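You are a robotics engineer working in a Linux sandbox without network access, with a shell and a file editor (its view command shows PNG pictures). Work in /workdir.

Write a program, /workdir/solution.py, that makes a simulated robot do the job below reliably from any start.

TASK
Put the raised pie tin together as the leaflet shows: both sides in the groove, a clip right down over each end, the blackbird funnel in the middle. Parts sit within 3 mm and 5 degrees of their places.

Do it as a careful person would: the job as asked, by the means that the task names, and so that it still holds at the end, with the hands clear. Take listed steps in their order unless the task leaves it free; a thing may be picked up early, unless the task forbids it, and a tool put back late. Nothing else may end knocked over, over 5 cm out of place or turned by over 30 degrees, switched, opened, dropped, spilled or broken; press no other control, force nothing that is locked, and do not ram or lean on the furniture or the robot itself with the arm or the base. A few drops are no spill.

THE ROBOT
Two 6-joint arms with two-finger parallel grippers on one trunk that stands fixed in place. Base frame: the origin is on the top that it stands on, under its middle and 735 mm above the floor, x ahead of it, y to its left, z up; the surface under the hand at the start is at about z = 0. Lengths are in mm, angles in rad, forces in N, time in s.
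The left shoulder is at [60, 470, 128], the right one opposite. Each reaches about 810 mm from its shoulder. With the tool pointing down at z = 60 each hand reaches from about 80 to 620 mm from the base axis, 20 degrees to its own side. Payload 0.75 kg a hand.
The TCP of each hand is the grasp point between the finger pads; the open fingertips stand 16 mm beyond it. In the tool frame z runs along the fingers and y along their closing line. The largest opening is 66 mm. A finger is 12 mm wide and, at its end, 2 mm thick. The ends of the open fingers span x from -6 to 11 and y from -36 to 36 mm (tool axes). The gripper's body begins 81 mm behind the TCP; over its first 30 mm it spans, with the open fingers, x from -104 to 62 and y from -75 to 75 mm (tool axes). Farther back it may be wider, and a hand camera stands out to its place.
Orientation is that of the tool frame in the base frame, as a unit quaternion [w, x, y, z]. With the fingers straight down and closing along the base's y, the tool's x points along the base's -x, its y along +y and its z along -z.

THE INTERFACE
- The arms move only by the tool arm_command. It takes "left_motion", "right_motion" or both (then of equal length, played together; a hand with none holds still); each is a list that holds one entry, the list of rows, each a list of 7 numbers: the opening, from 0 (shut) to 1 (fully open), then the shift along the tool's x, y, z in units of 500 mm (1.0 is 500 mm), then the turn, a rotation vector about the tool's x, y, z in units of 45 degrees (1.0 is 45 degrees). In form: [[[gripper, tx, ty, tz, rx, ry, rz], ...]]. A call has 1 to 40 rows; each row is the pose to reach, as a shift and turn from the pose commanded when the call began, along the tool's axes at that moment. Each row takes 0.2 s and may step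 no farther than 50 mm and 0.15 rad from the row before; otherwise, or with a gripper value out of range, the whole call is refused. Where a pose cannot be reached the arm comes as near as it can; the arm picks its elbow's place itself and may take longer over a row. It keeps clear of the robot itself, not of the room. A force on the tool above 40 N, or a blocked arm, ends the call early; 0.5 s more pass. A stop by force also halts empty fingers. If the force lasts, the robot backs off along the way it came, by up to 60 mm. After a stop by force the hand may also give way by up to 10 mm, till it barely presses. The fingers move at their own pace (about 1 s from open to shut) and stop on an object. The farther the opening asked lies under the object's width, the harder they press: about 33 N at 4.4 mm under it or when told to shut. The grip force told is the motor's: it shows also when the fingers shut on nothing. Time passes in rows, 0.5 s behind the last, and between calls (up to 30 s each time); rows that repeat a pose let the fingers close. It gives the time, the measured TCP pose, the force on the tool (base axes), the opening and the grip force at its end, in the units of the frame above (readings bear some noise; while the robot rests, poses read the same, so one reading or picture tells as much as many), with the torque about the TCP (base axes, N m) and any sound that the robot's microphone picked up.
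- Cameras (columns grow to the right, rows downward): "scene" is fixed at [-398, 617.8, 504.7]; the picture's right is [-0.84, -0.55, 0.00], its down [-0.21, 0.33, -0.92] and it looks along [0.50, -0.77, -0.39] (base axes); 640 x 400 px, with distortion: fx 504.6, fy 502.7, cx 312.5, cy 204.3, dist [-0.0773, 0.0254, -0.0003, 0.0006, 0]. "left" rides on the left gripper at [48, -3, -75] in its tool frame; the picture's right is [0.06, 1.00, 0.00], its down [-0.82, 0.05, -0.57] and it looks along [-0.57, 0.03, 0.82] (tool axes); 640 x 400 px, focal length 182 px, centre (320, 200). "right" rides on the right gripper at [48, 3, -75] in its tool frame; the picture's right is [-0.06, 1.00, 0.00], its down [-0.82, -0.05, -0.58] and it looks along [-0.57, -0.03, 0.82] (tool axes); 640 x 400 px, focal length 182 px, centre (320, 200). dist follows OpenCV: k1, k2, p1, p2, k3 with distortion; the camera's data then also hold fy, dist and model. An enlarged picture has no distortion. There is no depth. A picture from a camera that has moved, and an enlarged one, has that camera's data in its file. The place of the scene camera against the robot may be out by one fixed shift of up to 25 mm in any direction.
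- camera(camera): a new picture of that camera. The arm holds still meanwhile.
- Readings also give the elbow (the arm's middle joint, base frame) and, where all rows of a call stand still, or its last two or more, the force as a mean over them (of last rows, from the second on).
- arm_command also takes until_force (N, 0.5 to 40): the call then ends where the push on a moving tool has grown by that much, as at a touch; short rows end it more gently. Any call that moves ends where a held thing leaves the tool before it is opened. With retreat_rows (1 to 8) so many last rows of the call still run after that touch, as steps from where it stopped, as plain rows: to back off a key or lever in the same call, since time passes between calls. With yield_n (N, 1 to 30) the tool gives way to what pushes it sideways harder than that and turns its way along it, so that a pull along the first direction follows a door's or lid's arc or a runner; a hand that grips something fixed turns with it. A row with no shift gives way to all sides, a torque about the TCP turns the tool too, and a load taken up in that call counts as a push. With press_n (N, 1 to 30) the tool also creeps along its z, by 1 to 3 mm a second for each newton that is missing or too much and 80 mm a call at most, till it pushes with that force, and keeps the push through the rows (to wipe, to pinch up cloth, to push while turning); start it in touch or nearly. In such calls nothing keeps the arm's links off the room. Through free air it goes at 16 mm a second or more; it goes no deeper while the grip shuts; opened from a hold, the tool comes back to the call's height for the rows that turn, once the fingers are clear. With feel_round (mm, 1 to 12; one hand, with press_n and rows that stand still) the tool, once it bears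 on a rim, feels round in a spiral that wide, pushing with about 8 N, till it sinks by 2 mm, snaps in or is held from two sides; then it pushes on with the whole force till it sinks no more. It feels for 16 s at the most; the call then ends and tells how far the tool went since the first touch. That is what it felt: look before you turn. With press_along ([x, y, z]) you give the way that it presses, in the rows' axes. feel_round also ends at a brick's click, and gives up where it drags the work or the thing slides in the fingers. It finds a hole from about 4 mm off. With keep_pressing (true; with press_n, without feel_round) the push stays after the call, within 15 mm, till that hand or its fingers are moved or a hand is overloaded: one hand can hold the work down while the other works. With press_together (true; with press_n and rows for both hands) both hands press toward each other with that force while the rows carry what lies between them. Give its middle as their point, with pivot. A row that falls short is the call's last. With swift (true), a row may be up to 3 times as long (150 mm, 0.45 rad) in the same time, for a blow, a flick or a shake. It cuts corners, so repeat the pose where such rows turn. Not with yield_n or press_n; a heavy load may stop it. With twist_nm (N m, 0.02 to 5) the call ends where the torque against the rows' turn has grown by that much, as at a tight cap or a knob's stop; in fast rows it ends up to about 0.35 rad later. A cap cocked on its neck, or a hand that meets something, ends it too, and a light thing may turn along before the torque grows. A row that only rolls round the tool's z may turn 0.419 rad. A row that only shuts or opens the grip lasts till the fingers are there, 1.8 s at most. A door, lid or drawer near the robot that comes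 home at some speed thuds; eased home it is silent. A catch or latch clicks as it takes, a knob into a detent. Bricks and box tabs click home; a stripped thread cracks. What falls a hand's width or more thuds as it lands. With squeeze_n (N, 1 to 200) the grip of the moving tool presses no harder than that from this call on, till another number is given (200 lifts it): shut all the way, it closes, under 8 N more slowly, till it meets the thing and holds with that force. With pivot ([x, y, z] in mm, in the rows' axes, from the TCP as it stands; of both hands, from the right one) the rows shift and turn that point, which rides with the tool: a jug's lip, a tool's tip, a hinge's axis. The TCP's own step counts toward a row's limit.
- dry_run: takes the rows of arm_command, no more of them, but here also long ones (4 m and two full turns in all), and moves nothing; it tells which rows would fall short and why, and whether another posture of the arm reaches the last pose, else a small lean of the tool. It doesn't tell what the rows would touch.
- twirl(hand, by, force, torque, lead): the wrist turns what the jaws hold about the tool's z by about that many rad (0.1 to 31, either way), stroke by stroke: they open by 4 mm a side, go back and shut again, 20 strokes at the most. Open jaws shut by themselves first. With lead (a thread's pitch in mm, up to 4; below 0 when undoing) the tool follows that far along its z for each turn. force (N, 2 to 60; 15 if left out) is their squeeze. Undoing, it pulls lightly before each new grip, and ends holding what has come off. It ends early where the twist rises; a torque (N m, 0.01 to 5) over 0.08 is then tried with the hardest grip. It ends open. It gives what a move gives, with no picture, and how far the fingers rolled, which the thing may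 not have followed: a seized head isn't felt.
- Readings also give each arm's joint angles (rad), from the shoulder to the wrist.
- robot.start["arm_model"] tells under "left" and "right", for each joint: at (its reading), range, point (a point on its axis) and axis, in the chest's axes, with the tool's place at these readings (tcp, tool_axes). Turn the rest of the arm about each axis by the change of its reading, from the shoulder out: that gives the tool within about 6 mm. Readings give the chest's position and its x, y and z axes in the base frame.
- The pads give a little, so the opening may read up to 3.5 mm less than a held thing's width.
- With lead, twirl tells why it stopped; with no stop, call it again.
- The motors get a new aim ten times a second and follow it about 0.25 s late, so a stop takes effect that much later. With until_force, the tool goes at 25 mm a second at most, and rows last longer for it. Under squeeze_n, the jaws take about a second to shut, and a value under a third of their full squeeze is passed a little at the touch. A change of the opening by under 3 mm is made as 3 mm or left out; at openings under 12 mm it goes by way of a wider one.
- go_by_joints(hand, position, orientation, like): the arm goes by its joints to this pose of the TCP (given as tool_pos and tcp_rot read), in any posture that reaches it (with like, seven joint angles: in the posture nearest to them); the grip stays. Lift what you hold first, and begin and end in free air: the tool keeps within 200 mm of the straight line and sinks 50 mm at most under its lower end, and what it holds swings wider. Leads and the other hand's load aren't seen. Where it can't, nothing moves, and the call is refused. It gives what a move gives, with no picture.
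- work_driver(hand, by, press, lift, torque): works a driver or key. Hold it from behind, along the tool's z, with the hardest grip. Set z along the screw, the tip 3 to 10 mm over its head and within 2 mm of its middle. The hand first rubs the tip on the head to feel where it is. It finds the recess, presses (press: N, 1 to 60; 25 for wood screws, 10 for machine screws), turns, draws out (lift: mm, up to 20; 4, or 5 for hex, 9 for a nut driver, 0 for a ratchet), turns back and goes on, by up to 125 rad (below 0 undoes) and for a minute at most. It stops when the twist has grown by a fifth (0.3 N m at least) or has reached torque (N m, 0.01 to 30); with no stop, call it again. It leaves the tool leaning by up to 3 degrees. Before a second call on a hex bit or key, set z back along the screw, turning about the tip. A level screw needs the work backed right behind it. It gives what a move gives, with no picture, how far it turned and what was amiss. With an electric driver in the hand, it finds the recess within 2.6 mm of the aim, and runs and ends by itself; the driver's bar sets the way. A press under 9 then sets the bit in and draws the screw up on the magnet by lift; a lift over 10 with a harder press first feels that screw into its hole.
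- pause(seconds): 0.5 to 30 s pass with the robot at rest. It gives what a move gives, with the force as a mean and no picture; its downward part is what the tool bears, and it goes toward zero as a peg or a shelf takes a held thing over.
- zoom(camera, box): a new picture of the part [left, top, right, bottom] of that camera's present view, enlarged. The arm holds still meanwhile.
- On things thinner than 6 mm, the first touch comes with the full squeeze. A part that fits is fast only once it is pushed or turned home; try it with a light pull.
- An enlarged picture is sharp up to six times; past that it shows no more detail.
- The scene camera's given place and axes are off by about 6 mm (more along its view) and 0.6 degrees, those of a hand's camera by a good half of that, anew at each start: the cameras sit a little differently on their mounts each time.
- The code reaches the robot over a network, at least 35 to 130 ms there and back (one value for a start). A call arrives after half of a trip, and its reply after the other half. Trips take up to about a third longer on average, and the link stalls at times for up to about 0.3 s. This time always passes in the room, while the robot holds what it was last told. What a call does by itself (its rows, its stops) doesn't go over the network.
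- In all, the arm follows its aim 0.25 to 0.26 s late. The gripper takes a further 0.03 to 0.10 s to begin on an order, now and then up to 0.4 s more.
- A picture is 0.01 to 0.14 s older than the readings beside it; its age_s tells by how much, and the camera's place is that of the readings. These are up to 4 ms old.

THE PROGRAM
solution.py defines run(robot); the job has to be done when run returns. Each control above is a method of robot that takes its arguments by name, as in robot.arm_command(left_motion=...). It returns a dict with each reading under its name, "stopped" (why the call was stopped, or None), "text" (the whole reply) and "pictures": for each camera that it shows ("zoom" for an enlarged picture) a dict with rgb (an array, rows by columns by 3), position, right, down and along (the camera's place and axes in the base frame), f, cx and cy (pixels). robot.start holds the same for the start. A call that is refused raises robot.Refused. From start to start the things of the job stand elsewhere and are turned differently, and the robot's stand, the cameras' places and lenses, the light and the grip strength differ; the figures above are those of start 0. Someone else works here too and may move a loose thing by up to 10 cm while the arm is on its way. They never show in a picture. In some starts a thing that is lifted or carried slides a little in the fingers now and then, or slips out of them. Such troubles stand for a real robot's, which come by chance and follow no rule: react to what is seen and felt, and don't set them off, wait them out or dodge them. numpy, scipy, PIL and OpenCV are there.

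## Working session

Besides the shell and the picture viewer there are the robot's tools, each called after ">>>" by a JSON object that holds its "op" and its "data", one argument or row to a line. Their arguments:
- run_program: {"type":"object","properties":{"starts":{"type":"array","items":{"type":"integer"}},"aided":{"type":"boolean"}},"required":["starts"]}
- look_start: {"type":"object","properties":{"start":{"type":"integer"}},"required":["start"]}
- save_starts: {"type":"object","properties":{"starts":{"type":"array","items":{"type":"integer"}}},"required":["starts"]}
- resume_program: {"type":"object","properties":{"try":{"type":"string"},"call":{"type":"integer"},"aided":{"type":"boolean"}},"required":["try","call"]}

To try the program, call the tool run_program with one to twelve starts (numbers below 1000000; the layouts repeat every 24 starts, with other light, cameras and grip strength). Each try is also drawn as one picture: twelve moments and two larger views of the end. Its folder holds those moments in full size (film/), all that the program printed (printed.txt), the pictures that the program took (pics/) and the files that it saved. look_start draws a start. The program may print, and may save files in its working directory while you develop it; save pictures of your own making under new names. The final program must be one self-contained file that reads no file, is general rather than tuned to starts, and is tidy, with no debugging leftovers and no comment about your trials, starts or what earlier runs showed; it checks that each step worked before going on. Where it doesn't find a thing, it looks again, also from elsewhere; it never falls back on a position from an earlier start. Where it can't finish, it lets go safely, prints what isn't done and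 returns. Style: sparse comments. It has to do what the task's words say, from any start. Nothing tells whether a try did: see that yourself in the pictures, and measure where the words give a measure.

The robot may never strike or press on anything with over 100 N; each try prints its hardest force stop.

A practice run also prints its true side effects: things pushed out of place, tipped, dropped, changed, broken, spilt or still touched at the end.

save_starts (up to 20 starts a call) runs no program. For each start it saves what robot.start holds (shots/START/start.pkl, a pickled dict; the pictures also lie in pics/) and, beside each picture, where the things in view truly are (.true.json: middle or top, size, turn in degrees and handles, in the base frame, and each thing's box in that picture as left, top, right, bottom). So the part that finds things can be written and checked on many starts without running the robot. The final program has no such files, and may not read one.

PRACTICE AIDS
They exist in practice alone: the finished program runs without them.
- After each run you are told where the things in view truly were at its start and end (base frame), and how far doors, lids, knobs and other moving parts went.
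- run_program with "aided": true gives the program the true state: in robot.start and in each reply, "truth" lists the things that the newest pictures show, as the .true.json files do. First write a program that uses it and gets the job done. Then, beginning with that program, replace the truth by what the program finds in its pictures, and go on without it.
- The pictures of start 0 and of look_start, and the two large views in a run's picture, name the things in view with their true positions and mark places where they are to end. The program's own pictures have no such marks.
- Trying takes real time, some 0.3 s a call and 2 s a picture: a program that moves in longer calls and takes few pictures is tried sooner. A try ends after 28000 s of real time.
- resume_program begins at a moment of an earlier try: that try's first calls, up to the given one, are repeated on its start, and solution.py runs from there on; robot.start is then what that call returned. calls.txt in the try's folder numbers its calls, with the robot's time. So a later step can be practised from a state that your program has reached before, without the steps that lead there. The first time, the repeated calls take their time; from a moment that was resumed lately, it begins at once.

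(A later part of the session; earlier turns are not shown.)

```bash
cd /workdir && cat src/p8.py
```

```text
# ---------------------------------------------------------------- the job

SURVEY = [((280, 260, 275), 0, -4), ((220, 110, 265), 80, -4), ((240, 260, 275), 0, 14), ((185, 290, 265), 10, 31)]
STEPS = [(FUNNEL, "the funnel"), (SIDE, "the first side"), (SIDE, "the second side"),
         (CLIP, "the first clip"), (CLIP, "the second clip")]


def report(*words):
    pass


class Job:
    def __init__(self, robot):
        self.scene = Scene(robot)
        self.seated, self.tried = {}, []

    # -------- moving

    def go(self, hand, path, pace=1.0, **options):
        reason = "no way there" if path is None else hand.follow(path, pace, **options)
        if reason:
            raise Trouble(f"the {hand.name} hand stopped: {reason}")
        if hand.held and not holds(hand, hand.held):
            raise Trouble(f"the {hand.held.name} slipped out")

    def travel(self, hand, goal):
        if goal is None:
            raise Trouble(f"out of the {hand.name} hand's reach")
        space = Space(self.scene, hand)
        self.go(hand, space.carry(goal) if hand.held else space.route(goal), 0.7 if hand.held else 1.0)

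    def park(self, hand):
        if np.abs(hand.q - home(hand)).max() > 0.1:
            self.travel(hand, home(hand))

    def glide(self, hand, T, pace=0.5, **options):
        self.go(hand, straight(hand, hand.tool(), T), pace, **options)

    def settle(self, hand, T, points, tolerance):
        """Corrects the tool till points that ride with it are where they belong; the joints stick a little."""
        for k in range(10):
            miss = (apply(hand.tool(), points) - apply(T, points)) * [1, 1, 0.6]
            if np.linalg.norm(miss, axis=1).max() < tolerance * (1 + k / 5):
                report('   settle', k, miss.round(1).tolist())
                return
            self.glide(hand, T, 0.3)
        hand.rest()
        raise Trouble(f"the {hand.name} hand doesn't come to its place")

    def press(self, hand, T, way, push):
        """Brings the tool down to T, so far below, in steps and with at most that push; returns what is left."""
        self.glide(hand, raised(T, way), 0.15, free=False)
        idle = min(hand.force[2], 6)
        for _ in range(25):
            miss = T[:3, 3] - hand.tool()[:3, 3]
            left = -miss[2]
            report('   down', (-miss).round(1), hand.force)
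            if left < 0.2 or hand.force[2] - idle > push * (1 if left > 2 else 0.45):
                break
            step = pose([*(0.6 * miss[:2]).clip(-1.5, 1.5), -min(max(left, 1), 2 if way - left < 8 else 5)])
            if hand.send([between(hand.aim, step @ hand.aim, 0.5)] + [step @ hand.aim] * 2):
                break
        left = hand.tool()[2, 3] - T[2, 3]
        hand.rest()
        return left

    def withdraw(self, hand):
        """Draws a hand out from among the things, with what it still holds."""
        thing = hand.held
        if thing and holds(hand, thing):
            rise = HANDLING[thing.body].staging(HANDLING[thing.body].places[0][0])[2, 3] - thing.pose()[2, 3]
            if rise > 2:
                self.glide(hand, raised(hand.tool(), rise), 0.3, free=False)
            return
        if thing:
            hand.held = thing.parent = thing.link = None
        if distance(backed(hand.tool()), hand.tool()) > 5:
            self.glide(hand, hand.tool() @ pose(-3 * Z), 0.2, free=False)
            self.glide(hand, backed(hand.tool()), 0.4)
        if hand.opening < FULL_OPENING:
            hand.grip(FULL_OPENING)

    # -------- looking

    def survey(self, wander):
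        """Pictures from above the table, from viewpoints that are scattered by wander."""
        scene, pictures = self.scene, []
        for views in (SURVEY[:1], SURVEY[1:]):
            for hand in scene.hands:
                for position, yaw, pitch in [] if hand.held else views:
                    x, y, z, turning, leaning = wander * scene.rng.uniform(-1, 1, 5) * [50, 60, 25, 40, 10]
                    goal = stance(hand, np.add(position, [x, y, z]), yaw + turning, pitch + leaning)
                    space = Space(scene, hand)
                    path = space.route(goal) if hand.joints(hand.tool(goal)) is not None and space.clearance(goal) > 15 else None
                    if path is not None:
                        self.go(hand, path)
                        pictures.append(scene.shoot(hand))
        return pictures

    def search(self):
        """Finds whatever isn't known to be somewhere."""
        scene = self.scene
        for wander in (0, 0.7, 1):
            missing = [thing for thing in scene.things if thing.link is None]
            if not set(missing) - {scene.leaflet}:
                return
            pictures = self.survey(wander)
            for thing in missing:
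                if thing.body is not CLIP:
                    scene.locate(thing, pictures)
                elif thing.last is None and scene.holder.known():
                    thing.last = pose((30 if thing is scene.clips[0] else -30, 0, BLADE_TOP - SLOT_DEPTH))
                    thing.put(scene.holder, thing.last, (1, 0.4, 0.3), 0.7)
            if scene.base in missing and scene.base.known() and len(pictures) > 6:
                scene.room[:, 1] = room_edge(pictures, -1), room_edge(pictures, 1)
            report('   searched', scene.room[:, 1], len(pictures), [(t.name, t.known()) for t in missing])
        for thing in scene.things:
            if thing.link is None and thing is not scene.leaflet:
                raise Trouble(f"can't find the {thing.name}")

    def look(self, hand, things, focus):
        picture = self.scene.shoot(hand, focus)
        seen = {thing: self.scene.sight(picture, thing) for thing in self.scene.things if thing in things}
        report('   look', hand.name, round(picture.f), *(f"{t.name}:{s}" for t, s in seen.items()))
        return seen

    def measure(self, hand, origin, thing, points, tolerance, things):
        """Looks from the hand, then from the other one, till the thing's points are known well enough."""
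        scene, helper, used = self.scene, self.scene.other(hand), []
        wanted = [t for t in (thing, origin) if isinstance(t, Thing)]
        verdicts = {t: [] for t in wanted}
        for k in range(6):
            focus = np.vstack([apply(t.pose(), t.body.corners) for t in things[:1 if thing.body is CLIP else 2]])
            if k:
                self.go(helper, plan_view(scene, helper, origin, thing, points, things, focus, used))
                used.append(helper.q)
            seen = self.look(helper if k else hand, things, focus)
            for t in wanted:
                verdicts[t].append(seen[t])
            sigma = doubt(scene.graph.predict(origin.chain(), thing.chain())[1], points)
            report('   sigma', round(sigma, 2))
            unseen = [t for t in wanted if True not in verdicts[t]]
            if not unseen and sigma < tolerance * (1 + k / 3):
                return
            for t in unseen:
                if verdicts[t].count(False) >= (3 if t.parent else 2):
                    self.give_up_on(t)
        raise Trouble(f"can't make out the {thing.name}")

    def give_up_on(self, thing):
        if thing.parent is self.scene.holder:
            thing = thing.parent
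        if thing.parent is None:
            thing.link = None
        raise Trouble(f"the {thing.name} isn't where it was")

    # -------- handling

    def choose(self, body):
        """Plans the next transfer and brings the hand over the part, till the plan fits what it sees there."""
        scene = self.scene
        for _ in range(4):
            things = [t for t in scene.things if t.body is body and t.known() and t not in self.seated]
            plan = plan_transfer(scene, things, self.free_places(body), self.tried)
            if plan is None:
                raise Trouble(f"no hand can move the {things[0].name}")
            hand, thing, grasp, place = plan
            report(thing.name, hand.name, grasp[:3, 3].round(), round(np.arcsin(grasp[2, 0]) / DEG))
            planned = thing.pose(), scene.base.pose()
            self.tried.append(plan)
            self.park(scene.other(hand))
            self.travel(hand, hand.joints(backed(planned[0] @ grasp)))
            scene.review(scene.shoot(hand))
            report('   reviewed')
            if thing is scene.funnel and not scene.beak_known:
                scene.face_beak(scene.shoot(hand, apply(thing.pose(), body.corners)))
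            if all(near(A, B, 15, 8) for A, B in zip(planned, (thing.pose(), scene.base.pose()))):
                return plan
            self.tried.pop()
        raise Trouble(f"the {thing.name} doesn't stay in its place")

    def free_places(self, body):
        return [T for poses in HANDLING[body].places for T in poses
                if not any(P is Q for P in poses for Q in self.seated.values())]

    def pick(self, hand, thing, grasp):
        handling, point = HANDLING[thing.body], grasp[None, :3, 3]
        things = [thing] + [thing.parent] * bool(thing.parent)
        self.measure(hand, hand, thing, point, 1.2, things)
        hand.grip(handling.approach)
        self.glide(hand, backed(thing.pose() @ grasp))
        self.glide(hand, thing.pose() @ grasp @ pose(-6 * Z), until_force=25)
        if self.look(hand, [thing], apply(thing.pose(), thing.body.corners))[thing] is False:
            raise Trouble(f"the {thing.name} isn't between the fingers")
        self.settle(hand, thing.pose() @ grasp, np.zeros((1, 3)), 1.0)
        held = inverse(hand.tool()) @ thing.pose()
        hand.grip(0)
        report('   gripped', hand.width, to_twist(held @ grasp).round(2))
        if not holds(hand, thing):
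            hand.grip(handling.approach)
            raise Trouble(f"the grip missed the {thing.name}")
        hand.renew()
        hand.held = thing
        thing.put(hand, held, 1.5, 2)
        self.glide(hand, raised(hand.tool(), handling.lift), 0.3, free=False)
        self.look(hand, [thing], apply(thing.pose(), thing.body.corners))
        report('   lifted', hand.width, (thing.link.value / spread(1, 1)).round(1))

    def site(self, body, place):
        """Where a part belongs; a clip goes by the flanges of the two sides."""
        if body is not CLIP:
            return self.scene.base.pose() @ place
        return between(*(t.pose() @ inverse(P) for t, P in self.seated.items() if t.body is SIDE), 0.5) @ place

    def place(self, hand, place):
        scene, thing = self.scene, hand.held
        handling, base = HANDLING[thing.body], scene.base
        sides = [t for t in self.seated if t.body is SIDE]
        things, origin = [thing, base, *sides], sides[0] if thing.body is CLIP else base

        def tool_for(T):
            return self.site(thing.body, T) @ inverse(thing.link.pose())

        self.travel(hand, hand.joints(tool_for(handling.staging(place))))
        thing.loosen(1.0, 1.0)
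        self.measure(hand, origin, thing, handling.points, 0.6, things)
        report('   staged', hand.width, (thing.link.value / spread(1, 1)).round(1))
        if handling.aside:
            self.glide(hand, tool_for(raised(place, handling.entry + 12) @ pose(4 * Y)), 0.3)
        aim = place @ pose(bool(handling.aside) * 0.3 * Y)
        self.glide(hand, tool_for(raised(aim, handling.entry + 4)), 0.3)
        self.measure(hand, origin, thing, handling.points, 0.6, things)
        self.settle(hand, tool_for(raised(aim, handling.entry + 3)), apply(thing.link.pose(), handling.points), 0.7)
        beyond = 0.8 * (thing.body is CLIP)
        left = self.press(hand, tool_for(raised(aim, -beyond)), handling.entry + beyond + 0.5, handling.push)
        report('   pressed', round(left, 1), self.offset(thing, place))
        if left > (handling.entry - 10 if thing.body is CLIP else 3):
            thing.loosen(2, 2)
            base.loosen(2, 1.5)
            raise Trouble(f"the {thing.name} doesn't go in")
        hand.grip(handling.release)
        hand.held = None
        hand.renew()
        thing.put(base, inverse(base.pose()) @ self.site(thing.body, place), *handling.play)
        base.loosen(1.5, 1.0)
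        self.seated[thing] = place
        self.withdraw(hand)
        self.measure(hand, base, thing, handling.points, 0.8, things)
        report('   result', self.offset(thing, place))

    def offset(self, thing, place):
        return (to_twist(inverse(self.scene.base.pose() @ place) @ thing.pose()) / spread(1, 1)).round(1)

    def fit(self, body):
        self.search()
        hand = next((hand for hand in self.scene.hands if hand.held), None)
        if hand is None:
            hand, thing, grasp, _ = self.choose(body)
            self.pick(hand, thing, grasp)
        self.place(hand, self.tried[-1][3])
        self.tried.clear()

    def assemble(self):
        for count, (body, name) in enumerate(STEPS):
            for attempt in range(5):
                try:
                    for hand in self.scene.hands:
                        self.withdraw(hand)
                    if len(self.seated) == count:
                        self.fit(body)
                    break
                except (Trouble, self.scene.robot.Refused) as trouble:
                    report('TROUBLE', trouble)
                    print(f"{name}: {trouble}")
            else:
                return
        for hand in self.scene.hands:
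            self.park(hand)


def holds(hand, thing):
    least, most = HANDLING[thing.body].widths
    return least < hand.width < most


def near(A, B, shift, turning):
    return distance(A, B) < shift and np.linalg.norm(turn_vector(A[:3, :3].T @ B[:3, :3])) < turning * DEG


def run(robot):
    Job(robot).assemble()
```

```bash
cd /workdir && cat src/p4.py src/p5.py src/p6.py
```

```text
# ---------------------------------------------------------------- vision

FOCUS, FRAME = 181.5, np.array([640, 400])


def ramp(value, low, high):
    return np.clip((value - low) / (high - low), 0, 1)


def warmth(colours):
    return (colours[..., 0] - colours[..., 2]) / (colours[..., 0] + colours[..., 2] + 0.2)


def framing(points):
    """The part of a hand camera's view that holds these points, given in its frame, with a margin."""
    pixels = (points[:, :2] / np.maximum(points[:, 2:], 20) * FOCUS + FRAME / 2).clip(0, FRAME)
    margin = 6 + 10 * FOCUS / max(np.median(points[:, 2]), 50)
    size = FRAME * np.clip(((np.ptp(pixels, axis=0) + 2 * margin) / FRAME).max(), 1 / 6, 1)
    return ((pixels.min(0) + pixels.max(0) - size) / 2).clip(0, FRAME - size), size


class Picture:
    """A hand camera's picture, with colours relative to the table top's."""

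    def __init__(self, hand, other, data):
        rgb = data["rgb"].astype(np.float32)
        self.hand, self.f, self.features = hand, data["f"], None
        self.size = np.array(rgb.shape[1::-1])
        self.centre = np.array([data["cx"], data["cy"]]) - 0.5
        r, g, b = rgb[::4, ::4].reshape(-1, 3).T
        blue = (b > 1.2 * r) & (g > 1.07 * r) & (b > 0.97 * g) & (b > 50)
        if blue.mean() > 0.05:
            tint = np.median([r[blue], g[blue], b[blue]], axis=1)
            hand.tint = tint if self.f < 250 else hand.tint * tint[1] / hand.tint[1]
        self.colours = rgb / hand.tint.astype(np.float32)
        self.chain = hand.chain() + [hand.mount]
        self.own = [(body, inverse(hand.tool()) @ T) for body, T in hand.bodies()[:2]]
        self.others = other.bodies() + hand.bodies()[4:]

    def pose(self):
        return chain_pose(self.chain)

    def project(self, points):
        return points[..., :2] / np.maximum(points[..., 2:], 1) * self.f + self.centre

    def covers(self, points):
        pixels = self.project(points)
        return (points[..., 2] > 15) & ((pixels > 3) & (pixels < self.size - 4)).all(-1)

    def robot(self):
        """The robot's parts in the camera's frame."""
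        to_camera, from_tool = inverse(self.pose()), inverse(self.hand.mount.pose())
        return [(b, from_tool @ T) for b, T in self.own] + [(b, to_camera @ T) for b, T in self.others]


def visible_edges(body, T, blockers, covers):
    """The edges of a body that a camera sees; all poses are in the camera's frame."""
    eye = inverse(T)[:3, 3]
    facing = np.einsum("nkj,nj->nk", body.edges["faces"], eye - body.edges["point"]) > 0
    edges = body.edges[(facing[:, 0] != facing[:, 1]) & covers(apply(T, body.edges["point"]))]
    sight = unit(edges["point"] - eye)
    edges = edges[np.linalg.norm(np.cross(sight, edges["tangent"]), axis=1) > 0.2]
    outside = edges["point"] + 0.4 * edges["outward"] * edges["outline"][:, None]
    edges = edges[~body.hides(eye, outside, -0.2, np.where(edges["outline"], 1000.0, -2.5))]
    middle = apply(T, body.centre)
    for blocker, B in blockers:
        centre = apply(B, blocker.centre)
        share = np.clip(centre @ middle / (middle @ middle), 0, 1)
        if len(edges) and np.linalg.norm(centre - share * middle) < blocker.radius + body.radius:
            back = inverse(B)
            edges = edges[~blocker.hides(back[:3, 3], apply(back @ T, edges["point"]), 1.0, -4.0)]
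    return edges


def edge_geometry(edges, T, f):
    """Each edge point in the camera's frame, its outward direction in the picture, and how far
    it moves that way, in pixels, with a twist of the body."""
    R, points = T[:3, :3], apply(T, edges["point"])
    across = np.cross(points, edges["tangent"] @ R.T)
    across *= np.where(((edges["outward"] @ R.T) * across).sum(1) < 0, -1, 1)[:, None]
    across /= np.linalg.norm(across[:, :2], axis=1, keepdims=True) + 1e-9
    slope = across * (f / np.maximum(points[:, 2:], 1)) @ R
    return points, across[:, :2], np.hstack([slope, np.cross(edges["point"], slope)])


def edge_response(picture, edges, pixels, normals, offsets, grain, scale):
    """How strongly, and how clearly, each edge shows at offsets of half a grain along its normal."""
    spots = pixels[:, None] + offsets[:, None] * normals[:, None]
    aside = grain * normals[:, None, ::-1] * [1, -1]
    colours = sum(cv2.remap(picture.colours, (spots + k * aside).astype(np.float32), None, cv2.INTER_LINEAR,
                            borderMode=cv2.BORDER_REPLICATE) for k in (-1, 0, 1)) / 3
    kind = edges["kind"][:, None]
    value = np.select([kind == DARK, kind == WARM], [-colours.mean(-1), warmth(colours)], colours[..., 0])
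    response = -6 * gaussian_filter1d(value, 2, order=1, mode="nearest")
    slopes = 6 * gaussian_filter1d(colours, 2, axis=1, order=1, mode="nearest")
    response = np.where(kind == STEP, np.hypot(slopes.mean(-1), 3 * slopes.std(-1)), response)
    level = np.where(kind == WARM, 0.4, np.abs(gaussian_filter1d(value, 5, mode="nearest")) + 0.15)

    def beside(profiles, millimetres):
        shift = np.sign(millimetres) * (np.abs(millimetres) * 2 * scale / grain + 3).round().astype(int)
        return np.take_along_axis(profiles, (np.arange(len(offsets)) + shift[:, None]).clip(0, len(offsets) - 1), 1)

    smooth = gaussian_filter1d(value, 1.5, mode="nearest")
    height = np.where(kind == RIDGE, 2 * (smooth - np.maximum(beside(smooth, -1), beside(smooth, 1))), response)
    clarity = np.tanh(np.maximum(height, 0) / level / 0.4)
    clarity *= np.where(kind == ON_TABLE, ramp(beside(warmth(colours), 4), 0.2, 0.1), 1)
    crest = gaussian_filter1d(value, max(1.5, 1.3 * np.median(scale) / grain), mode="nearest")
    return np.where(kind == RIDGE, crest, response), clarity


def edge_weights(scale):
    return 1 / (0.35 ** 2 + (0.15 * scale) ** 2) / max(1, len(scale) / 25)


def condense(J, misses, weights, T):
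    """Turns many edges into six weighted equations, with a floor for model and reading errors."""
    Q, R = np.linalg.qr(J * np.sqrt(weights)[:, None])
    lever = adjoint(inverse(T)) * spread(0.1, 0.045)
    floor = np.diag(spread(0.12, 0.08) ** 2) + lever @ lever.T
    whiten = np.linalg.inv(np.linalg.cholesky(np.eye(6) + R @ floor @ R.T))
    return whiten @ R, -whiten @ Q.T @ (misses * np.sqrt(weights))


class Match:
    """A body's pose in a camera's frame, from its edges and a Gaussian expectation."""

    def __init__(self, picture, body, T, covariance, blockers, rng):
        self.T, self.count, self.share = T, 0, 0.0
        self.fresh, self.in_view, self.good = True, False, False
        prior, doubt, step = np.linalg.inv(covariance), covariance, np.zeros(6)
        for stage in range(7):
            if stage in (0, 3):
                edges = visible_edges(body, self.T, blockers, picture.covers)
                if len(edges) < 14:
                    return
            points, normals, J = edge_geometry(edges, self.T, picture.f)
            scale = picture.f / np.maximum(points[:, 2], 15)
            grain = max(0.7, 0.25 * np.median(scale))
            reach = min(3 * np.sqrt(((J @ doubt) * J).sum(1).max()), 90 * grain)
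            if stage == 0:
                least_share = body.least_share * (0.75 if reach < 4 * np.median(scale) else 1)
            offsets = np.arange(-(n := int(2 * reach / grain) + 14), n + 1) * grain / 2
            response, score = edge_response(picture, edges, picture.project(points), normals, offsets, grain, scale)
            move, window = np.zeros(6), max(2 * grain, reach / 5)
            if reach > 3 * grain:
                move = self.search(score, J, doubt, prior, step, grain, window, rng)
            found, clarity = self.peaks(response, score, offsets, J @ move, window)
            for width in np.geomspace(window, max(grain, window / 3), 4):
                weight = clarity * edge_weights(scale) / (1 + ((found - J @ move) / width) ** 2) ** 2
                information = J.T @ (J * weight[:, None])
                move = np.linalg.solve(information + prior, J.T @ (weight * found) - prior @ step)
            step = step + move
            self.T, doubt = T @ from_twist(step), doubt * 0.2
        left = found - J @ move
        agreeing = (np.abs(left) < np.maximum(0.9, 0.45 * scale)) & (clarity > 0.3)
        self.count, self.share = agreeing.sum(), agreeing.mean()
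        self.in_view, self.good = True, self.count >= 12 and self.share > least_share
        self.surprise = np.sqrt(step @ prior @ step)
        self.edges, self.agreeing, self.left = edges, agreeing, left
        self.weights, self.miss = condense(J, left, weight, self.T)

    @staticmethod
    def search(score, J, doubt, prior, step, grain, window, rng):
        """The likeliest of many random moves."""
        tolerant = cv2.dilate(score.astype(np.float32), np.ones((1, 2 * int(window / grain) + 1), np.uint8))
        moves = rng.standard_normal((1500, 6)) @ np.linalg.cholesky(doubt).T * rng.uniform(0, 1.5, (1500, 1))
        columns = (moves @ J.T * 2 / grain + score.shape[1] / 2).astype(int).clip(0, score.shape[1] - 1)
        support = tolerant[np.arange(len(J)), columns].mean(1)
        return moves[np.argmax(60 * support - 0.5 * (((moves + step) @ prior) * (moves + step)).sum(1))]

    @staticmethod
    def peaks(response, score, offsets, expected, window):
        before, here, after = response[:, :-2], response[:, 1:-1], response[:, 2:]
        nearness = np.exp(-0.5 * ((offsets[1:-1] - expected[:, None]) / window) ** 2)
        merit = score[:, 1:-1] * ((here >= before) & (here > after)) * (nearness > 0.05)
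        best = np.arange(len(merit)), (merit * nearness).argmax(1)
        bend = np.minimum(before[best] - 2 * here[best] + after[best], -1e-9)
        fine = np.clip((before[best] - after[best]) / (2 * bend), -0.5, 0.5) * (offsets[1] - offsets[0])
        return offsets[1:-1][best[1]] + fine, merit[best]


# ---------------------------------------------------------------- search

WORKSPACE = np.array([[-150, -540], [660, 540]])


def around(thing, reach):
    return thing.pose()[:2, 3] + [[-reach], [reach]]


def strip(xs, ys):
    return box(xs, ys, (0,))[:, :2]


def both_arcs(radius, count):
    half = arc(radius, 0, count)[0][:, :2]
    return np.vstack([half, -half])


def board(xs, z):
    return strip(xs, (-97 + 0.52 * z,))


# What a body looks like from above: (feature, height, points, weight).
LOOKS = {
    BASE: [("pale", 4, np.vstack([both_arcs(103, 10), both_arcs(75, 5)]), 0.5),
           ("pale", 4, both_arcs(118, 14), -0.5)],
    SIDE: [("ridge", 75, np.vstack([arc(WALL_RADIUS, 0, 20)[0][:, :2], strip((-98, -89, 89, 98), (0,))]), 0.9),
           ("ridge", 75, np.vstack([arc(WALL_RADIUS + d, 0, 8, 0.85)[0][:, :2] for d in (-11, 11)]), -0.3),
           ("pale", 75, np.vstack([arc(WALL_RADIUS + d, 0, 6, 0.85)[0][:, :2] for d in (-12, 12)]), -0.15)],
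    HOLDER: [("pale", 10, strip(np.linspace(-49, 49, 7), (-19, 19)), 0.4),
             ("pale", 8, np.vstack([strip(np.linspace(-48, 48, 5), (-35, 35)), strip((-65, 65), (-18, 0, 18))]), -0.35),
             ("yellow", 76, strip((-30, 30), (0,)), 0.25)],
    FUNNEL: [("yellow", 97, strip((0,), (0,)), 0.4), ("dark", 50, 36 * circle(10)[:, :2], -0.24)]
    + [("dark", z, strip((0,), (0,)), 0.12) for z in (30, 50, 70)],
    LEAFLET: [("pale", z, board(np.linspace(-200, 200, 9), z), 0.15) for z in (20, 70)]
    + [("pale", z, board((-222, 222), z), -0.15) for z in (20, 70)]
    + [("pale", 0, strip(np.linspace(-200, 200, 9), (-112,)), -0.4)],
}
BEAK = [("yellow", 93.5, np.vstack([strip((-1.6, 1.6), (-0.5, 6.8)), strip((0,), (-2, 5.5))]), 0.3),
        ("yellow", 96, strip((0,), (-0.8, 9.1)), 0.15), ("yellow", 98, strip((0,), (-1.2, 10.6)), 0.1),
        ("yellow", 82.3, strip((-10.4, 10.4), (0, 2)), 0.15),
        ("yellow", 93, np.vstack([strip((-4.8, 4.8), (-2, 2, 6, 10)), strip((0,), (-5.5,))]), -0.3)]
LEAST_SCORE = {BASE: 0.5, SIDE: 0.5, HOLDER: 0.45, FUNNEL: 0.35, LEAFLET: 0.74}


def features(picture):
    """Maps from -1 (absent) to 1 (present) over a whole picture, and where the robot isn't in the way."""
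    colours = picture.colours
    warm, red = warmth(colours), cv2.GaussianBlur(colours[..., 0], (0, 0), 0.6)
    background = cv2.morphologyEx(red, cv2.MORPH_OPEN, np.ones((5, 5)))
    maps = {"pale": ramp(warm, 0.07, 0.15) * ramp(red, 0.5, 0.8),
            "ridge": ramp((red - background) / (background + 0.2), 0.05, 0.35),
            "yellow": ramp(warm, 0.36, 0.5),
            "table": ramp(colours[..., 2] / (colours[..., 1] + 0.01), 0.82, 0.92),
            "dark": ramp(colours[..., 2], 0.7, 0.45)}
    pixels = np.stack(np.meshgrid(*(np.arange(4, n, 8) for n in picture.size)), -1)
    rays = np.dstack([(pixels - picture.centre) / picture.f, np.ones(pixels.shape[:2])]).reshape(-1, 3)
    hidden = np.zeros(len(rays), bool)
    for body, T in picture.robot():
        back = inverse(T)
        hidden |= body.hides(back[:3, 3], apply(back, 500 * rays), 2.0)
    free = cv2.resize(1.0 - hidden.reshape(pixels.shape[:2]), tuple(picture.size), interpolation=cv2.INTER_NEAREST)
    return {name: (2 * m - 1).astype(np.float32) for name, m in maps.items()}, free.astype(np.float32)


def top_view(pictures, name, z, grid):
    """A feature on a level plane, averaged over the pictures."""
    total = weights = 0
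    for picture in pictures:
        picture.features = picture.features or features(picture)
        maps, free = picture.features
        eye = picture.pose()
        points = apply(inverse(eye), np.dstack([grid, np.full(grid.shape[:2], z)]))
        pixels = picture.project(points).astype(np.float32)
        steepness = (eye[2, 3] - z) / np.linalg.norm(points, axis=-1)
        weight = cv2.remap(free, pixels, None, cv2.INTER_NEAREST) * (points[..., 2] > 15) * ramp(steepness, 0.3, 0.6)
        image = maps[name]
        if name in ("ridge", "yellow"):
            image = cv2.dilate(image, np.ones((3, 3)))
        total, weights = total + weight * cv2.remap(image, pixels, None, cv2.INTER_LINEAR), weights + weight
    return (total / (weights + 0.2)).astype(np.float32)


def room_edge(pictures, side):
    """How far the arms may go to one side: a wall may stand just beyond the table's end."""
    ys = np.arange(578, 700, 4.0)
    grid = np.stack(np.meshgrid(np.arange(200, 320, 10.0), side * ys, indexing="ij"), -1)
    table = np.median(top_view(pictures, "table", 0, grid), 0) > 0.1
    return side * (ys[np.argmin([*table[:-1], False])] + 22)


def likely_poses(look, pictures, region, cell=3.0, count=8):
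    """The best (score, pose) of something that stands on the table."""
    border = int(max(np.linalg.norm(points, axis=1).max() for _, _, points, _ in look) / cell) + 1
    xs, ys = (np.arange(low - border * cell, high + border * cell, cell) for low, high in region.T)
    grid = np.stack(np.meshgrid(xs, ys, indexing="ij"), -1)
    layers = [(top_view(pictures, name, z, grid), points, weight) for name, z, points, weight in look]
    n, m = len(xs) - 2 * border, len(ys) - 2 * border
    best, yaws = np.full((n, m), -1.0), np.zeros((n, m))
    for yaw in np.arange(0, 360, 3) * DEG:
        score = 0
        for layer, points, weight in layers:
            cells = (points @ rot_z(yaw)[:2, :2].T / cell).round().astype(int) + border
            score = score + weight / len(cells) * sum(layer[i:i + n, j:j + m] for i, j in cells)
        yaws[score > best] = yaw
        best = np.maximum(best, score)
    best, found = cv2.GaussianBlur(best, (0, 0), 0.7), []
    for _ in range(count):
        i, j = np.unravel_index(best.argmax(), best.shape)
        found.append((best[i, j], pose([*grid[i + border, j + border], 0], rot_z(yaws[i, j]))))
        best[max(0, i - 10):i + 11, max(0, j - 10):j + 11] = -1
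    return found


# ---------------------------------------------------------------- scene

class Scene:
    """What the robot knows of the things on the table, and how pictures add to it."""

    def __init__(self, robot):
        self.robot, self.graph, self.rng = robot, Graph(), np.random.default_rng(0)
        self.hands = [Hand(robot, name, self.graph) for name in ("left", "right")]
        self.things = [Thing(name, body, self.graph) for name, body in (
            ("base", BASE), ("clip holder", HOLDER), ("side", SIDE), ("side", SIDE), ("leaflet", LEAFLET),
            ("funnel", FUNNEL), ("clip", CLIP), ("clip", CLIP))]
        self.base, self.holder, _, _, self.leaflet, self.funnel, *self.clips = self.things
        self.room, self.beak_known = np.array([[-200, -600, 0], [590, 600, 1000.0]]), False

    def other(self, hand):
        return self.hands[hand is self.hands[0]]

    def solids(self, *without):
        return [(t.body, t.pose()) for t in self.things if t.known() and t not in without] + [(POLE, np.eye(4))]

    def shoot(self, hand, points=None):
        """A picture from a hand, enlarged around the given points."""
        if points is not None:
            corner, size = framing(apply(inverse(hand.tool() @ hand.mount.pose()), points))
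            if size[0] < 0.8 * FRAME[0]:
                reply = self.robot.zoom(camera=hand.name, box=[int(v) for v in (*corner, *(corner + size))])
                return Picture(hand, self.other(hand), reply["pictures"]["zoom"])
        picture = Picture(hand, self.other(hand), self.robot.camera(camera=hand.name)["pictures"][hand.name])
        if hand.width > FULL_OPENING - 1:
            self.record(picture, picture.chain[:-1], self.match(picture, FINGERTIPS, picture.chain[:-1], []))
        return picture

    def match(self, picture, body, chain, blockers):
        T, covariance = self.graph.predict(picture.chain, chain)
        return Match(picture, body, T, covariance + np.diag(spread(0.3, 0.1) ** 2), blockers, self.rng)

    def match_thing(self, picture, thing):
        to_camera = inverse(picture.pose())
        blockers = picture.robot() + [(body, to_camera @ T) for body, T in self.solids(thing)]
        return self.match(picture, thing.body, thing.chain(), blockers)

    def record(self, picture, chain, match):
        if match.good:
            self.graph.sightings.append((picture.chain, chain, match))
            self.graph.solve()
        return match.good

    def sight(self, picture, thing):
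        """Whether the picture shows the thing at or near its pose; None if it can't tell."""
        match = self.match_thing(picture, thing)
        if not match.in_view:
            return None
        if match.share < 0.8 or match.surprise > 4.5:
            before = thing.link
            thing.loosen(5, 5)
            shifted = self.match_thing(picture, thing)
            convincing = shifted.good and (shifted.count >= 55 or shifted.count >= 28 and shifted.share > 0.72)
            if convincing and (shifted.count > 1.3 * match.count + 4 or match.surprise > 4.5):
                return self.record(picture, thing.chain(), shifted)
            thing.link = before
            self.graph.drop_last()
        if match.surprise < 4.5 and self.record(picture, thing.chain(), match):
            return True
        return False if len(match.edges) >= 30 and match.share < 0.45 else None

    def face_beak(self, picture):
        """Finds which way the funnel is turned, from a close picture of its beak."""
        score, T = likely_poses(BEAK, [picture], around(self.funnel, 25), 0.5, 1)[0]
        self.beak_known = score > 0.45
        if self.beak_known:
            self.funnel.put(None, T, 3, 5)
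            self.sight(picture, self.funnel)

    def confirm(self, thing, pictures):
        """Fits a newly found thing in all pictures; keeps that only if most of them show it."""
        before, waiting, seen = len(self.graph.sightings), list(pictures), 0
        while waiting:
            matches = [(self.match_thing(p, thing), p) for p in waiting]
            waiting = [p for match, p in matches if match.in_view]
            match, picture = max(matches, key=lambda pair: pair[0].good * pair[0].count * pair[0].share ** 4)
            if not self.record(picture, thing.chain(), match):
                break
            waiting.remove(picture)
            seen += 1
        if seen and seen >= len(waiting) / 2:
            return True
        del self.graph.sightings[before:]
        self.graph.solve()
        return False

    def locate(self, thing, pictures, region=WORKSPACE):
        """Searches the pictures for a thing that stands on the table; if it isn't found, its pose stays."""
        before, thing.link = thing.link, None
        taken = self.solids() + [hand.bodies()[-1] for hand in self.hands]
        for score, T in likely_poses(LOOKS[thing.body], pictures, region):
            crowded = np.any([body.clearances(apply(inverse(B) @ T, thing.body.points)) < 6 for body, B in taken], 0)
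            if score > LEAST_SCORE[thing.body] and crowded.mean() < 0.25:
                if thing in (self.base, self.holder) and thing.last is not None and (inverse(thing.last) @ T)[0, 0] < 0:
                    T = T @ pose(R=rot_z(np.pi))
                thing.put(None, T, *((12, 8) if thing is self.base else (4, 5)))
                if thing in (self.leaflet, self.funnel) or self.confirm(thing, pictures):
                    thing.last = T
                    self.beak_known &= thing is not self.funnel
                    return True
        thing.link = before
        return False

    def review(self, picture):
        """Checks all things against a whole picture, and looks nearby for any that has left its place."""
        for thing in self.things:
            if thing.known() and len(thing.body.edges) and (thing is not self.funnel or self.beak_known):
                if self.sight(picture, thing) is False and thing.parent is None:
                    self.locate(thing, [picture], around(thing, 120))
```

```bash
cd /workdir && cat dev/devrun.py dev/tr.sh dev/d6.py dev/d12.py; ls runs | tail -20; ls runs/019* | head -40; nproc
```

```text
"""solution.py for development: logs calls, draws every match."""
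import sys,os,traceback,time; os.environ['OPENBLAS_NUM_THREADS']='1'; sys.path[:0]=['/workdir','/workdir/dev']
import pie,numpy as np,cv2
from wrap import Log
from off import draw
np.set_printoptions(precision=1,suppress=True,linewidth=170)
def run(robot,main=None):
    r=Log(robot);os.makedirs('fits',exist_ok=True);f=open('trace.txt','w');t0=time.time()
    notes=[]
    def rep(*w): print(f'{r.n:3}',*w,*notes[-6:],file=f,flush=True);notes.clear()
    pie.report=rep
    mt=pie.Scene.match_thing;fits=[]
    names={id(v):k for k,v in vars(pie).items() if isinstance(v,pie.Body)};names.update({id(v):f'FINGERS[{k}]' for k,v in pie.FINGERS.items()});names.update({id(v):f'LIMBS[{k}]' for k,v in enumerate(pie.LIMBS)})
    def match_thing(s,p,t):
        m=mt(s,p,t)
        if m.in_view and r.n>16:
            T,C=s.graph.predict(p.chain,t.chain());I=pie.inverse(p.pose())
            bl=[(names[id(b)],B) for b,B in p.robot()+[(b,I@B) for b,B in s.solids(t)]]
            fits.append((r.n,t.name,m.T,m.edges['point'],m.agreeing,m.good,m.surprise,(names[id(t.body)],T,C,bl,p.hand.tint)))
            if t.name!='base' or m.share<.85: notes.append(f'{t.name[:2]}{m.count}/{len(m.edges)}s{m.surprise:.0f}')
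        return m
    pie.Scene.match_thing=match_thing
    lk=pie.Job.look
    def look(job,hand,things,focus):
        seen=lk(job,hand,things,focus);tr=r.log[-1][2].get('truth')
        if tr:
            def err(t):
                T=t.pose();c=pie.apply(T,{'base':(0,0,8.5),'funnel':(0,0,46),'clip':(0,0,34),'side':(0,24.5,37.5)}.get(t.name,(0,0,33)))
                k=[e for e in tr if t.name in e['name'] and ('holder' in e['name'])==('holder' in t.name)]
                if not k: return None
                e=min(k,key=lambda e:np.linalg.norm(c-e['centre']));return np.r_[c-e['centre'],(pie.heading(T)/pie.DEG-e['yaw']+90)%180-90],e['tilt']
            es=[(t.name,err(t)) for t in things[:2]]
            print('    err',*(f'{n}{e[0]}t{e[1]}' for n,e in es if e is not None),file=f,flush=True)
        return seen
    pie.Job.look=look
    try: (main or pie.run)(r)
    except Exception: traceback.print_exc(file=f);print(traceback.format_exc().splitlines()[-1])
    finally:
        pie.Scene.match_thing=mt;pie.Job.look=lk
        r.save();import pickle;pickle.dump(fits,open('fits.pkl','wb'));os.rmdir('fits');rep('real',round(time.time()-t0),'cpu',round(time.process_time()),{k:(len(v),round(sum(v))) for k,v in r.t.items()})
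#!/bin/sh
# tr.sh RUN from to
awk -v a=${2:-0} -v b=${3:-9999} '$1+0>=a && $1+0<=b && $1 ~ /^[0-9]+$/' /workdir/runs/$1*/trace.txt | grep -v -e ' sigma' | sed 's/   */ /g; s/look //; s/True/T/g; s/False/F/g; s/ [a-z]*\( holder\)\?:None//g; s/clip holder/holder/' | awk '$2=="settle"{print $1,$2,$3;next}{print}' | cut -c1-160
from off import *
import pie
from d4 import Replay
import pickle
try: ROOMS=pickle.load(open('rooms.pkl','rb'))
except Exception:
    from d4 import scene
    ROOMS=[]
    for s in range(24,48):
        S,P,th=scene(s);[S.locate(t,P) for t in S.things[:4]];ROOMS.append((room_edge(P,-1),room_edge(P,1)))
    pickle.dump(ROOMS,open('rooms.pkl','wb'));print(*(f'{k}:{a:.0f}/{b:.0f}' for k,(a,b) in enumerate(ROOMS)))
def truescene(s):
    L,th=load(s);S=Scene(Replay(L));th=list(th)
    for t in S.things:
        for k,(b,T) in enumerate(th):
            if b is t.body: t.put(None,T,.5,.5);del th[k];break
    for h in S.hands: h.q=home(h)
    S.room[:,1]=ROOMS[s-24]
    return S
def desc(g): return f"{np.arcsin(np.clip(g[2,0],-1,1))/DEG:.0f}"
if __name__=='__main__':
  for s in map(int,sys.argv[1:]):
    S=truescene(s);o=f'{s-24:2}';t0=time.time()
    for body in (FUNNEL,SIDE,CLIP):
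        hd=HANDLING[body];things=[t for t in S.things if t.body is body];places=list(hd.places)
        while things:
            p=plan_transfer(S,things,sum(places,[]))
            if p is None: o+=f' | {things[0].name} NONE';break
            h,t,g,pl=p;things.remove(t);places=[P for P in places if not any(x is pl for x in P)]
            for x in S.hands: x.q=home(x);x.width=66
            r=Space(S,h).route(h.joints(backed(t.pose()@g)))
            h.q=h.joints(raised(t.pose()@g,hd.lift));h.width=10;h.held=t;t.put(h,inverse(g),1,1)
            c=Space(S,h).carry(h.joints(hd.staging(S.base.pose()@pl)@g))
            o+=f' | {t.name[:2]} {h.name[0]} l{desc(g)} '+(f'x{g[0,3]:.0f} ' if body is SIDE and abs(g[0,3])>1 else '')+('F ' if body is CLIP and g[2,3]>65 else '')+('NOROUTE ' if r is None else '')+('NOCARRY' if c is None else f'h{max((h.tool(q)@inverse(g))[2,3] for q in c):.0f} n{len(c)}'+('J' if max(tilt(h.tool(q)@inverse(g)) for q in c)>.02 else ''))
            h.held=None;t.put(S.base,pl,1,1)
    print(o,round(time.time()-t0),flush=True)
from d6 import *
def why(S,things,places):
    hd=HANDLING[things[0].body];res=[]
    for h,(g,c) in itertools.product(S.hands,hd.grasps):
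        for t in things:
            T=t.pose();take=reachable(h,[backed(T@g),T@g,raised(T@g,hd.lift)],1.5)
            gives=[reachable(h,[backed(P@g),P@g,raised(P@g,hd.hover),raised(hd.staging(P)@g,6)],1.5) for P in (S.base.pose()@p for p in places)]
            if take and any(gives):
                sp=Space(S,h,[t],alone=True);best=[]
                for q,o in zip(take,(66,hd.approach,hd.approach)):
                    p=h.bodies(q,o);pts=np.vstack([apply(B,b.corners) for b,B in p[:6]])
                    best.append([min((pts-ROOM[0]).min(),(ROOM[1]-pts).min()),gap(p[:6],sp.solids),gap(p[:4],[p[5]]),gap(p[:4],[(KEEP_OUT,p[6][1])])])
                b=np.min(best,0);res.append((b.min(),h.name[0],desc(g),g[:3,3].round().tolist(),b.round().tolist()))
    for r in sorted(res,key=lambda r:-r[0])[:3]: print('   ',r[1:])
for s in map(int,sys.argv[1:]):
    S=truescene(s)
    for body in (FUNNEL,SIDE,CLIP):
        hd=HANDLING[body];things=[t for t in S.things if t.body is body];places=list(hd.places)
        while things:
            p=plan_transfer(S,things,sum(places,[]))
            if p is None: print(s-24,things[0].name,things[0].pose()[:2,3].round());why(S,things,sum(places,[]));break
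            h,t,g,pl=p;things.remove(t);places=[P for P in places if not any(x is pl for x in P)];t.put(S.base,pl,1,1)
017_start0
017_start1
017_start3
017_start4
017_start5
017_start6
018_start2
019_start10
019_start11
019_start12
019_start13
019_start14
019_start15
019_start17
019_start18
019_start20
019_start23
019_start7
019_start8
r014_start2
runs/019_start10:
calls.txt
film
film.png
fits.pkl
log.pkl
pics
printed.txt
solution.py
trace.txt

runs/019_start11:
calls.txt
film
film.png
fits.pkl
log.pkl
pics
printed.txt
solution.py
trace.txt

runs/019_start12:
calls.txt
film
film.png
fits.pkl
log.pkl
pics
printed.txt
solution.py
trace.txt

runs/019_start13:
calls.txt
film
film.png
fits.pkl
log.pkl
pics
2
```

```bash
cd /workdir && for s in 14 15 17 20; do echo "=== $s"; sh dev/tr.sh 019_start$s 0 999 | grep -v -e ' down' -e settle | tail -32 | cut -c1-130; done
```

```text
=== 14
 37 left 182 base:T funnel:T fu67/100s1 fu51/99s1
 50 pressed 1.5 [ 1.4 1.4 1.4 0.5 -1.2 -0.4]
 55 left 440 base:T funnel:T fu29/45s2 fu37/45s1
 55 result [ 0.4 -0.3 0. -0. -0.1 -0.3]
 55 side right [ 0. 48. 72.] 0
 59 reviewed si77/79s1
 60 right 266 side:T si74/79s0
 64 right 182 side:T si46/48s1
 66 gripped 2.8 [-0.1 0.2 0.3 0. -0. -0. ]
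 68 right 182 side:T si14/18s3 si13/17s1
 68 lifted 2.8 [ 2.6 0.4 -0.3 -0.1 -0.6 2.6]
 71 right 182 base:T si11/18s1 si6/17s1
 73 left 315 base:T side:T si98/126s3 si96/125s1
 75 left 440 base:T side:T si74/108s3 si92/118s1
 75 staged 2.8 [-1.7 0. 0. -0.3 0.7 1.2]
 78 right 182 base:T si3/18s0 si4/25s3
 80 left 463 base:T side:T si53/78s1 si64/79s3
 87 pressed -0.0 [-0.1 0.2 -0.1 0.1 0.1 -0.2]
 92 right 272 base:T side:T si57/71s2
 92 result [ 0.3 -0.3 0.1 -0. -0.1 -1.1]
 92 side left [-64. 21. 72.] -24
 95 reviewed si93/108s2
 96 left 397 side:T si86/108s1 si85/108s1
100 left 281 side:F si1/75s0 si3/72s2
100 TROUBLE the side isn't between the fingers
103 side left [-64. 21. 72.] -32
105 reviewed si1/117s0 si1/114s0 si111/118s1
105 TROUBLE no hand can move the side
105 TROUBLE no hand can move the side
105 TROUBLE no hand can move the side
105 TROUBLE no hand can move the side
105 real 271 cpu 21 {'arm_command': (69, 211), 'camera': (19, 19), 'zoom': (13, 11), 'pause': (2, 3), 'go_by_joints': (2, 2)}
=== 15
158 right 679 clip:T cl74/74s1
160 gripped 13.1 [ 0.9 -0.7 -0.2 0. 0. -0. ]
162 right 635 clip:T cl77/79s1
162 lifted 12.9 [-0.4 0.5 -0.9 -0. -0.5 1.2]
164 right 631 base:T clip:T si11/24s2 cl77/80s1
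166 left 1084 side:T side:T clip:T si16/19s1 si12/19s2 si14/19s1 cl66/100s2 cl100/105s2
168 left 1086 side:T clip:T si28/29s2 cl41/58s0 cl59/59s2
170 left 1086 side:T clip:T si9/18s2 si14/26s1 si17/17s0 cl95/101s2
170 staged 12.9 [-1.5 -2.1 -0.6 -0.4 -0.1 -6.6]
172 right 612 base:T clip:T si9/20s0 cl47/72s4 cl77/80s1
174 left 1084 side:T side:T clip:T si13/21s1 si16/18s0 si27/36s1 si31/35s1 cl86/94s3
196 pressed -0.5 [ 2.9 -0.9 -1.8 -0.6 -1.8 -1.4]
201 right 976 base:T side:T clip:T si11/26s1 si4/18s3 si14/16s1 cl46/49s2
203 left 1086 side:T side:T clip:T si25/41s4 si29/39s1 si21/22s1 cl39/51s4 cl51/51s1
203 result [ 0.4 -1.3 -0.3 -0.6 0.6 -3.1]
203 clip right [ 0. 0. 61.] -16
207 reviewed cl33/59s1 cl33/59s0 cl71/78s1
208 right 854 holder:T clip:T cl18/29s4 cl19/29s1 cl73/76s2
212 right 556 clip:T cl76/79s1
214 gripped 12.9 [-0.1 0. 0.7 0. 0. 0. ]
216 right 530 clip:F cl40/91s1 cl50/93s1
216 lifted 12.9 [0. 0. 0. 0. 0. 0.]
219 right 530 clip:F si5/14s2 cl39/92s1 cl42/93s1
221 left 789 side:F side:T clip:T si13/44s1 si17/41s1 si40/58s3 si53/62s1 cl97/104s6 cl99/102s2
224 left 1086 side:T side:T clip:T si29/46s1 si24/32s1 si27/38s2 si29/33s0 cl50/53s4
224 staged 12.9 [ 2.5 0. -2.6 0.2 -13.8 0.8]
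224 TROUBLE the right hand stopped: no way there
224 TROUBLE out of the right hand's reach
224 TROUBLE out of the right hand's reach
224 TROUBLE out of the right hand's reach
224 TROUBLE out of the right hand's reach
224 real 667 cpu 51 {'arm_command': (151, 531), 'camera': (22, 22), 'zoom': (43, 36), 'pause': (4, 8), 'go_by_joints': (4, 6)}
=== 17
128 left 543 base:T side:T side:T si56/100s1 si58/114s2 si65/88s2 si66/114s1
145 pressed 0.0 [-1.6 1.2 -0.1 0.6 0.9 0.3]
150 right 303 base:T side:T side:T si40/42s3 si57/61s1
150 result [ 0.1 0.2 0. -0. 0. 0.4]
150 clip right [ 0. 0. 61.] 0
154 reviewed si12/19s1 si10/25s2 cl14/31s1 cl30/32s2 cl48/71s2 cl67/67s2
155 right 1086 holder:T clip:T cl29/29s3 cl67/67s2
159 right 676 clip:T cl67/71s1
161 gripped 12.2 [-0.3 -0.5 -0.2 0. -0. -0. ]
163 right 643 clip:T cl69/73s1
163 lifted 12.2 [-0. 0.3 -1. -0.5 0.1 0.9]
165 right 642 base:T side:T clip:T si15/22s1 si19/23s2 cl68/75s1
167 left 1084 side:T clip:T si5/17s3 si13/16s2 cl37/96s1 cl91/100s1
169 left 1084 side:T side:T clip:T si13/31s2 si19/35s1 si37/46s1 cl41/41s3
169 staged 12.2 [ 1.8 -3. -3.2 -0.4 -0.1 1.1]
171 right 621 base:T side:T clip:T si16/17s2 cl11/88s1 cl75/77s1
173 left 1086 side:T side:T clip:T si16/25s1 si21/26s1 si26/26s1 cl47/52s3
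192 pressed 0.1 [-0.2 0.5 -0.6 0.3 0.2 0.1]
197 right 1023 base:T clip:T si5/17s0 si2/20s2 cl42/44s2
199 left 1096 side:T side:T clip:T si31/51s1 si34/47s1 si24/25s1 cl40/54s4 cl52/52s1
199 result [ 0.4 1.1 -0.2 1.6 -0.6 0.6]
199 clip left [ 0. 0. 61.] -24
202 reviewed cl33/57s2 cl25/57s1 cl53/86s3 cl82/82s1
203 left 781 holder:T clip:T cl19/29s2 cl29/29s3 cl77/77s3
207 left 516 clip:T cl75/75s1
209 gripped 12.4 [-0.7 -0.4 -1.4 0. -0. 0. ]
209 TROUBLE the left hand stopped: no way there
209 TROUBLE the left hand stopped: no way there
209 TROUBLE the left hand stopped: no way there
209 TROUBLE the left hand stopped: no way there
209 TROUBLE the left hand stopped: no way there
209 real 547 cpu 39 {'arm_command': (144, 433), 'camera': (19, 18), 'zoom': (38, 30), 'pause': (4, 8), 'go_by_joints': (4, 6)}
=== 20
111 right 182 side:T si12/17s1 si14/19s1
111 lifted 2.2 [ 1.1 0.3 0.1 0.1 -1.7 1.1]
114 right 182 side:T si6/17s1 si6/17s0 si33/54s1 si29/66s3
116 left 315 base:T side:T side:T si86/110s4 si89/109s1 si65/83s3 si63/84s0
118 left 432 base:T side:T side:T si63/121s2 si52/114s1 si78/87s1
118 staged 2.2 [ 0.1 -0.3 1.7 -0.3 1.5 1.8]
121 right 182 base:T side:T si1/17s0 si4/19s2 si29/41s0 si30/41s0
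123 left 492 base:T side:T side:T si42/80s2 si48/61s1 si60/70s3
132 pressed -0.4 [-0.6 0.1 -0.9 0.2 -0.2 -0.1]
137 right 277 base:T side:T side:T si47/73s1 si49/68s1 si41/52s1 si40/40s0
137 result [ 0.6 -0.7 0. 0. 0. -0.5]
137 clip right [ 0. 0. 61.] 0
140 reviewed cl40/74s1 cl40/74s0 cl35/107s3 cl47/79s3 cl14/76s1 cl25/71s2
141 right 1008 holder:T clip:F cl42/42s5 cl42/42s3 cl12/46s3 cl12/43s2
143 left 1066 holder:T clip:F cl24/27s3 cl13/67s3 cl34/78s3
145 left 1084 holder:T clip:F cl61/72s2 cl17/66s3 cl32/78s3
145 TROUBLE the holder isn't where it was
161 searched [-720. 600.] 8 [('holder', T)] cl44/55s2 cl43/58s1 cl43/69s1 cl41/59s1 cl43/68s1 cl43/69s1
161 clip right [ 0. 0. 61.] 8
164 reviewed cl40/79s1 cl32/79s1 cl16/67s1 cl30/79s2 cl9/33s3 cl21/37s3
165 right 1086 holder:T clip:T cl38/38s5 cl38/38s3 cl18/30s3 cl34/34s3
167 left 1066 holder:T clip:T cl27/31s3 cl37/59s3 cl58/76s2
169 left 1084 holder:T clip:T cl33/37s3 cl62/87s2 cl79/89s1
173 right 764 clip:T cl68/73s4
175 gripped 12.8 [ 0.3 -0.3 0.1 0. -0. -0. ]
177 right 713 clip:T cl67/71s2
177 lifted 12.8 [-0.2 0.4 -1.2 -1.1 1.3 1.1]
180 TROUBLE the right hand stopped: out of reach
184 TROUBLE the right hand stopped: out of reach
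186 TROUBLE the right hand stopped: out of reach
188 TROUBLE the right hand stopped: out of reach
188 real 524 cpu 44 {'arm_command': (117, 399), 'camera': (32, 27), 'zoom': (27, 21), 'pause': (7, 10), 'go_by_joints': (5, 6)}
```

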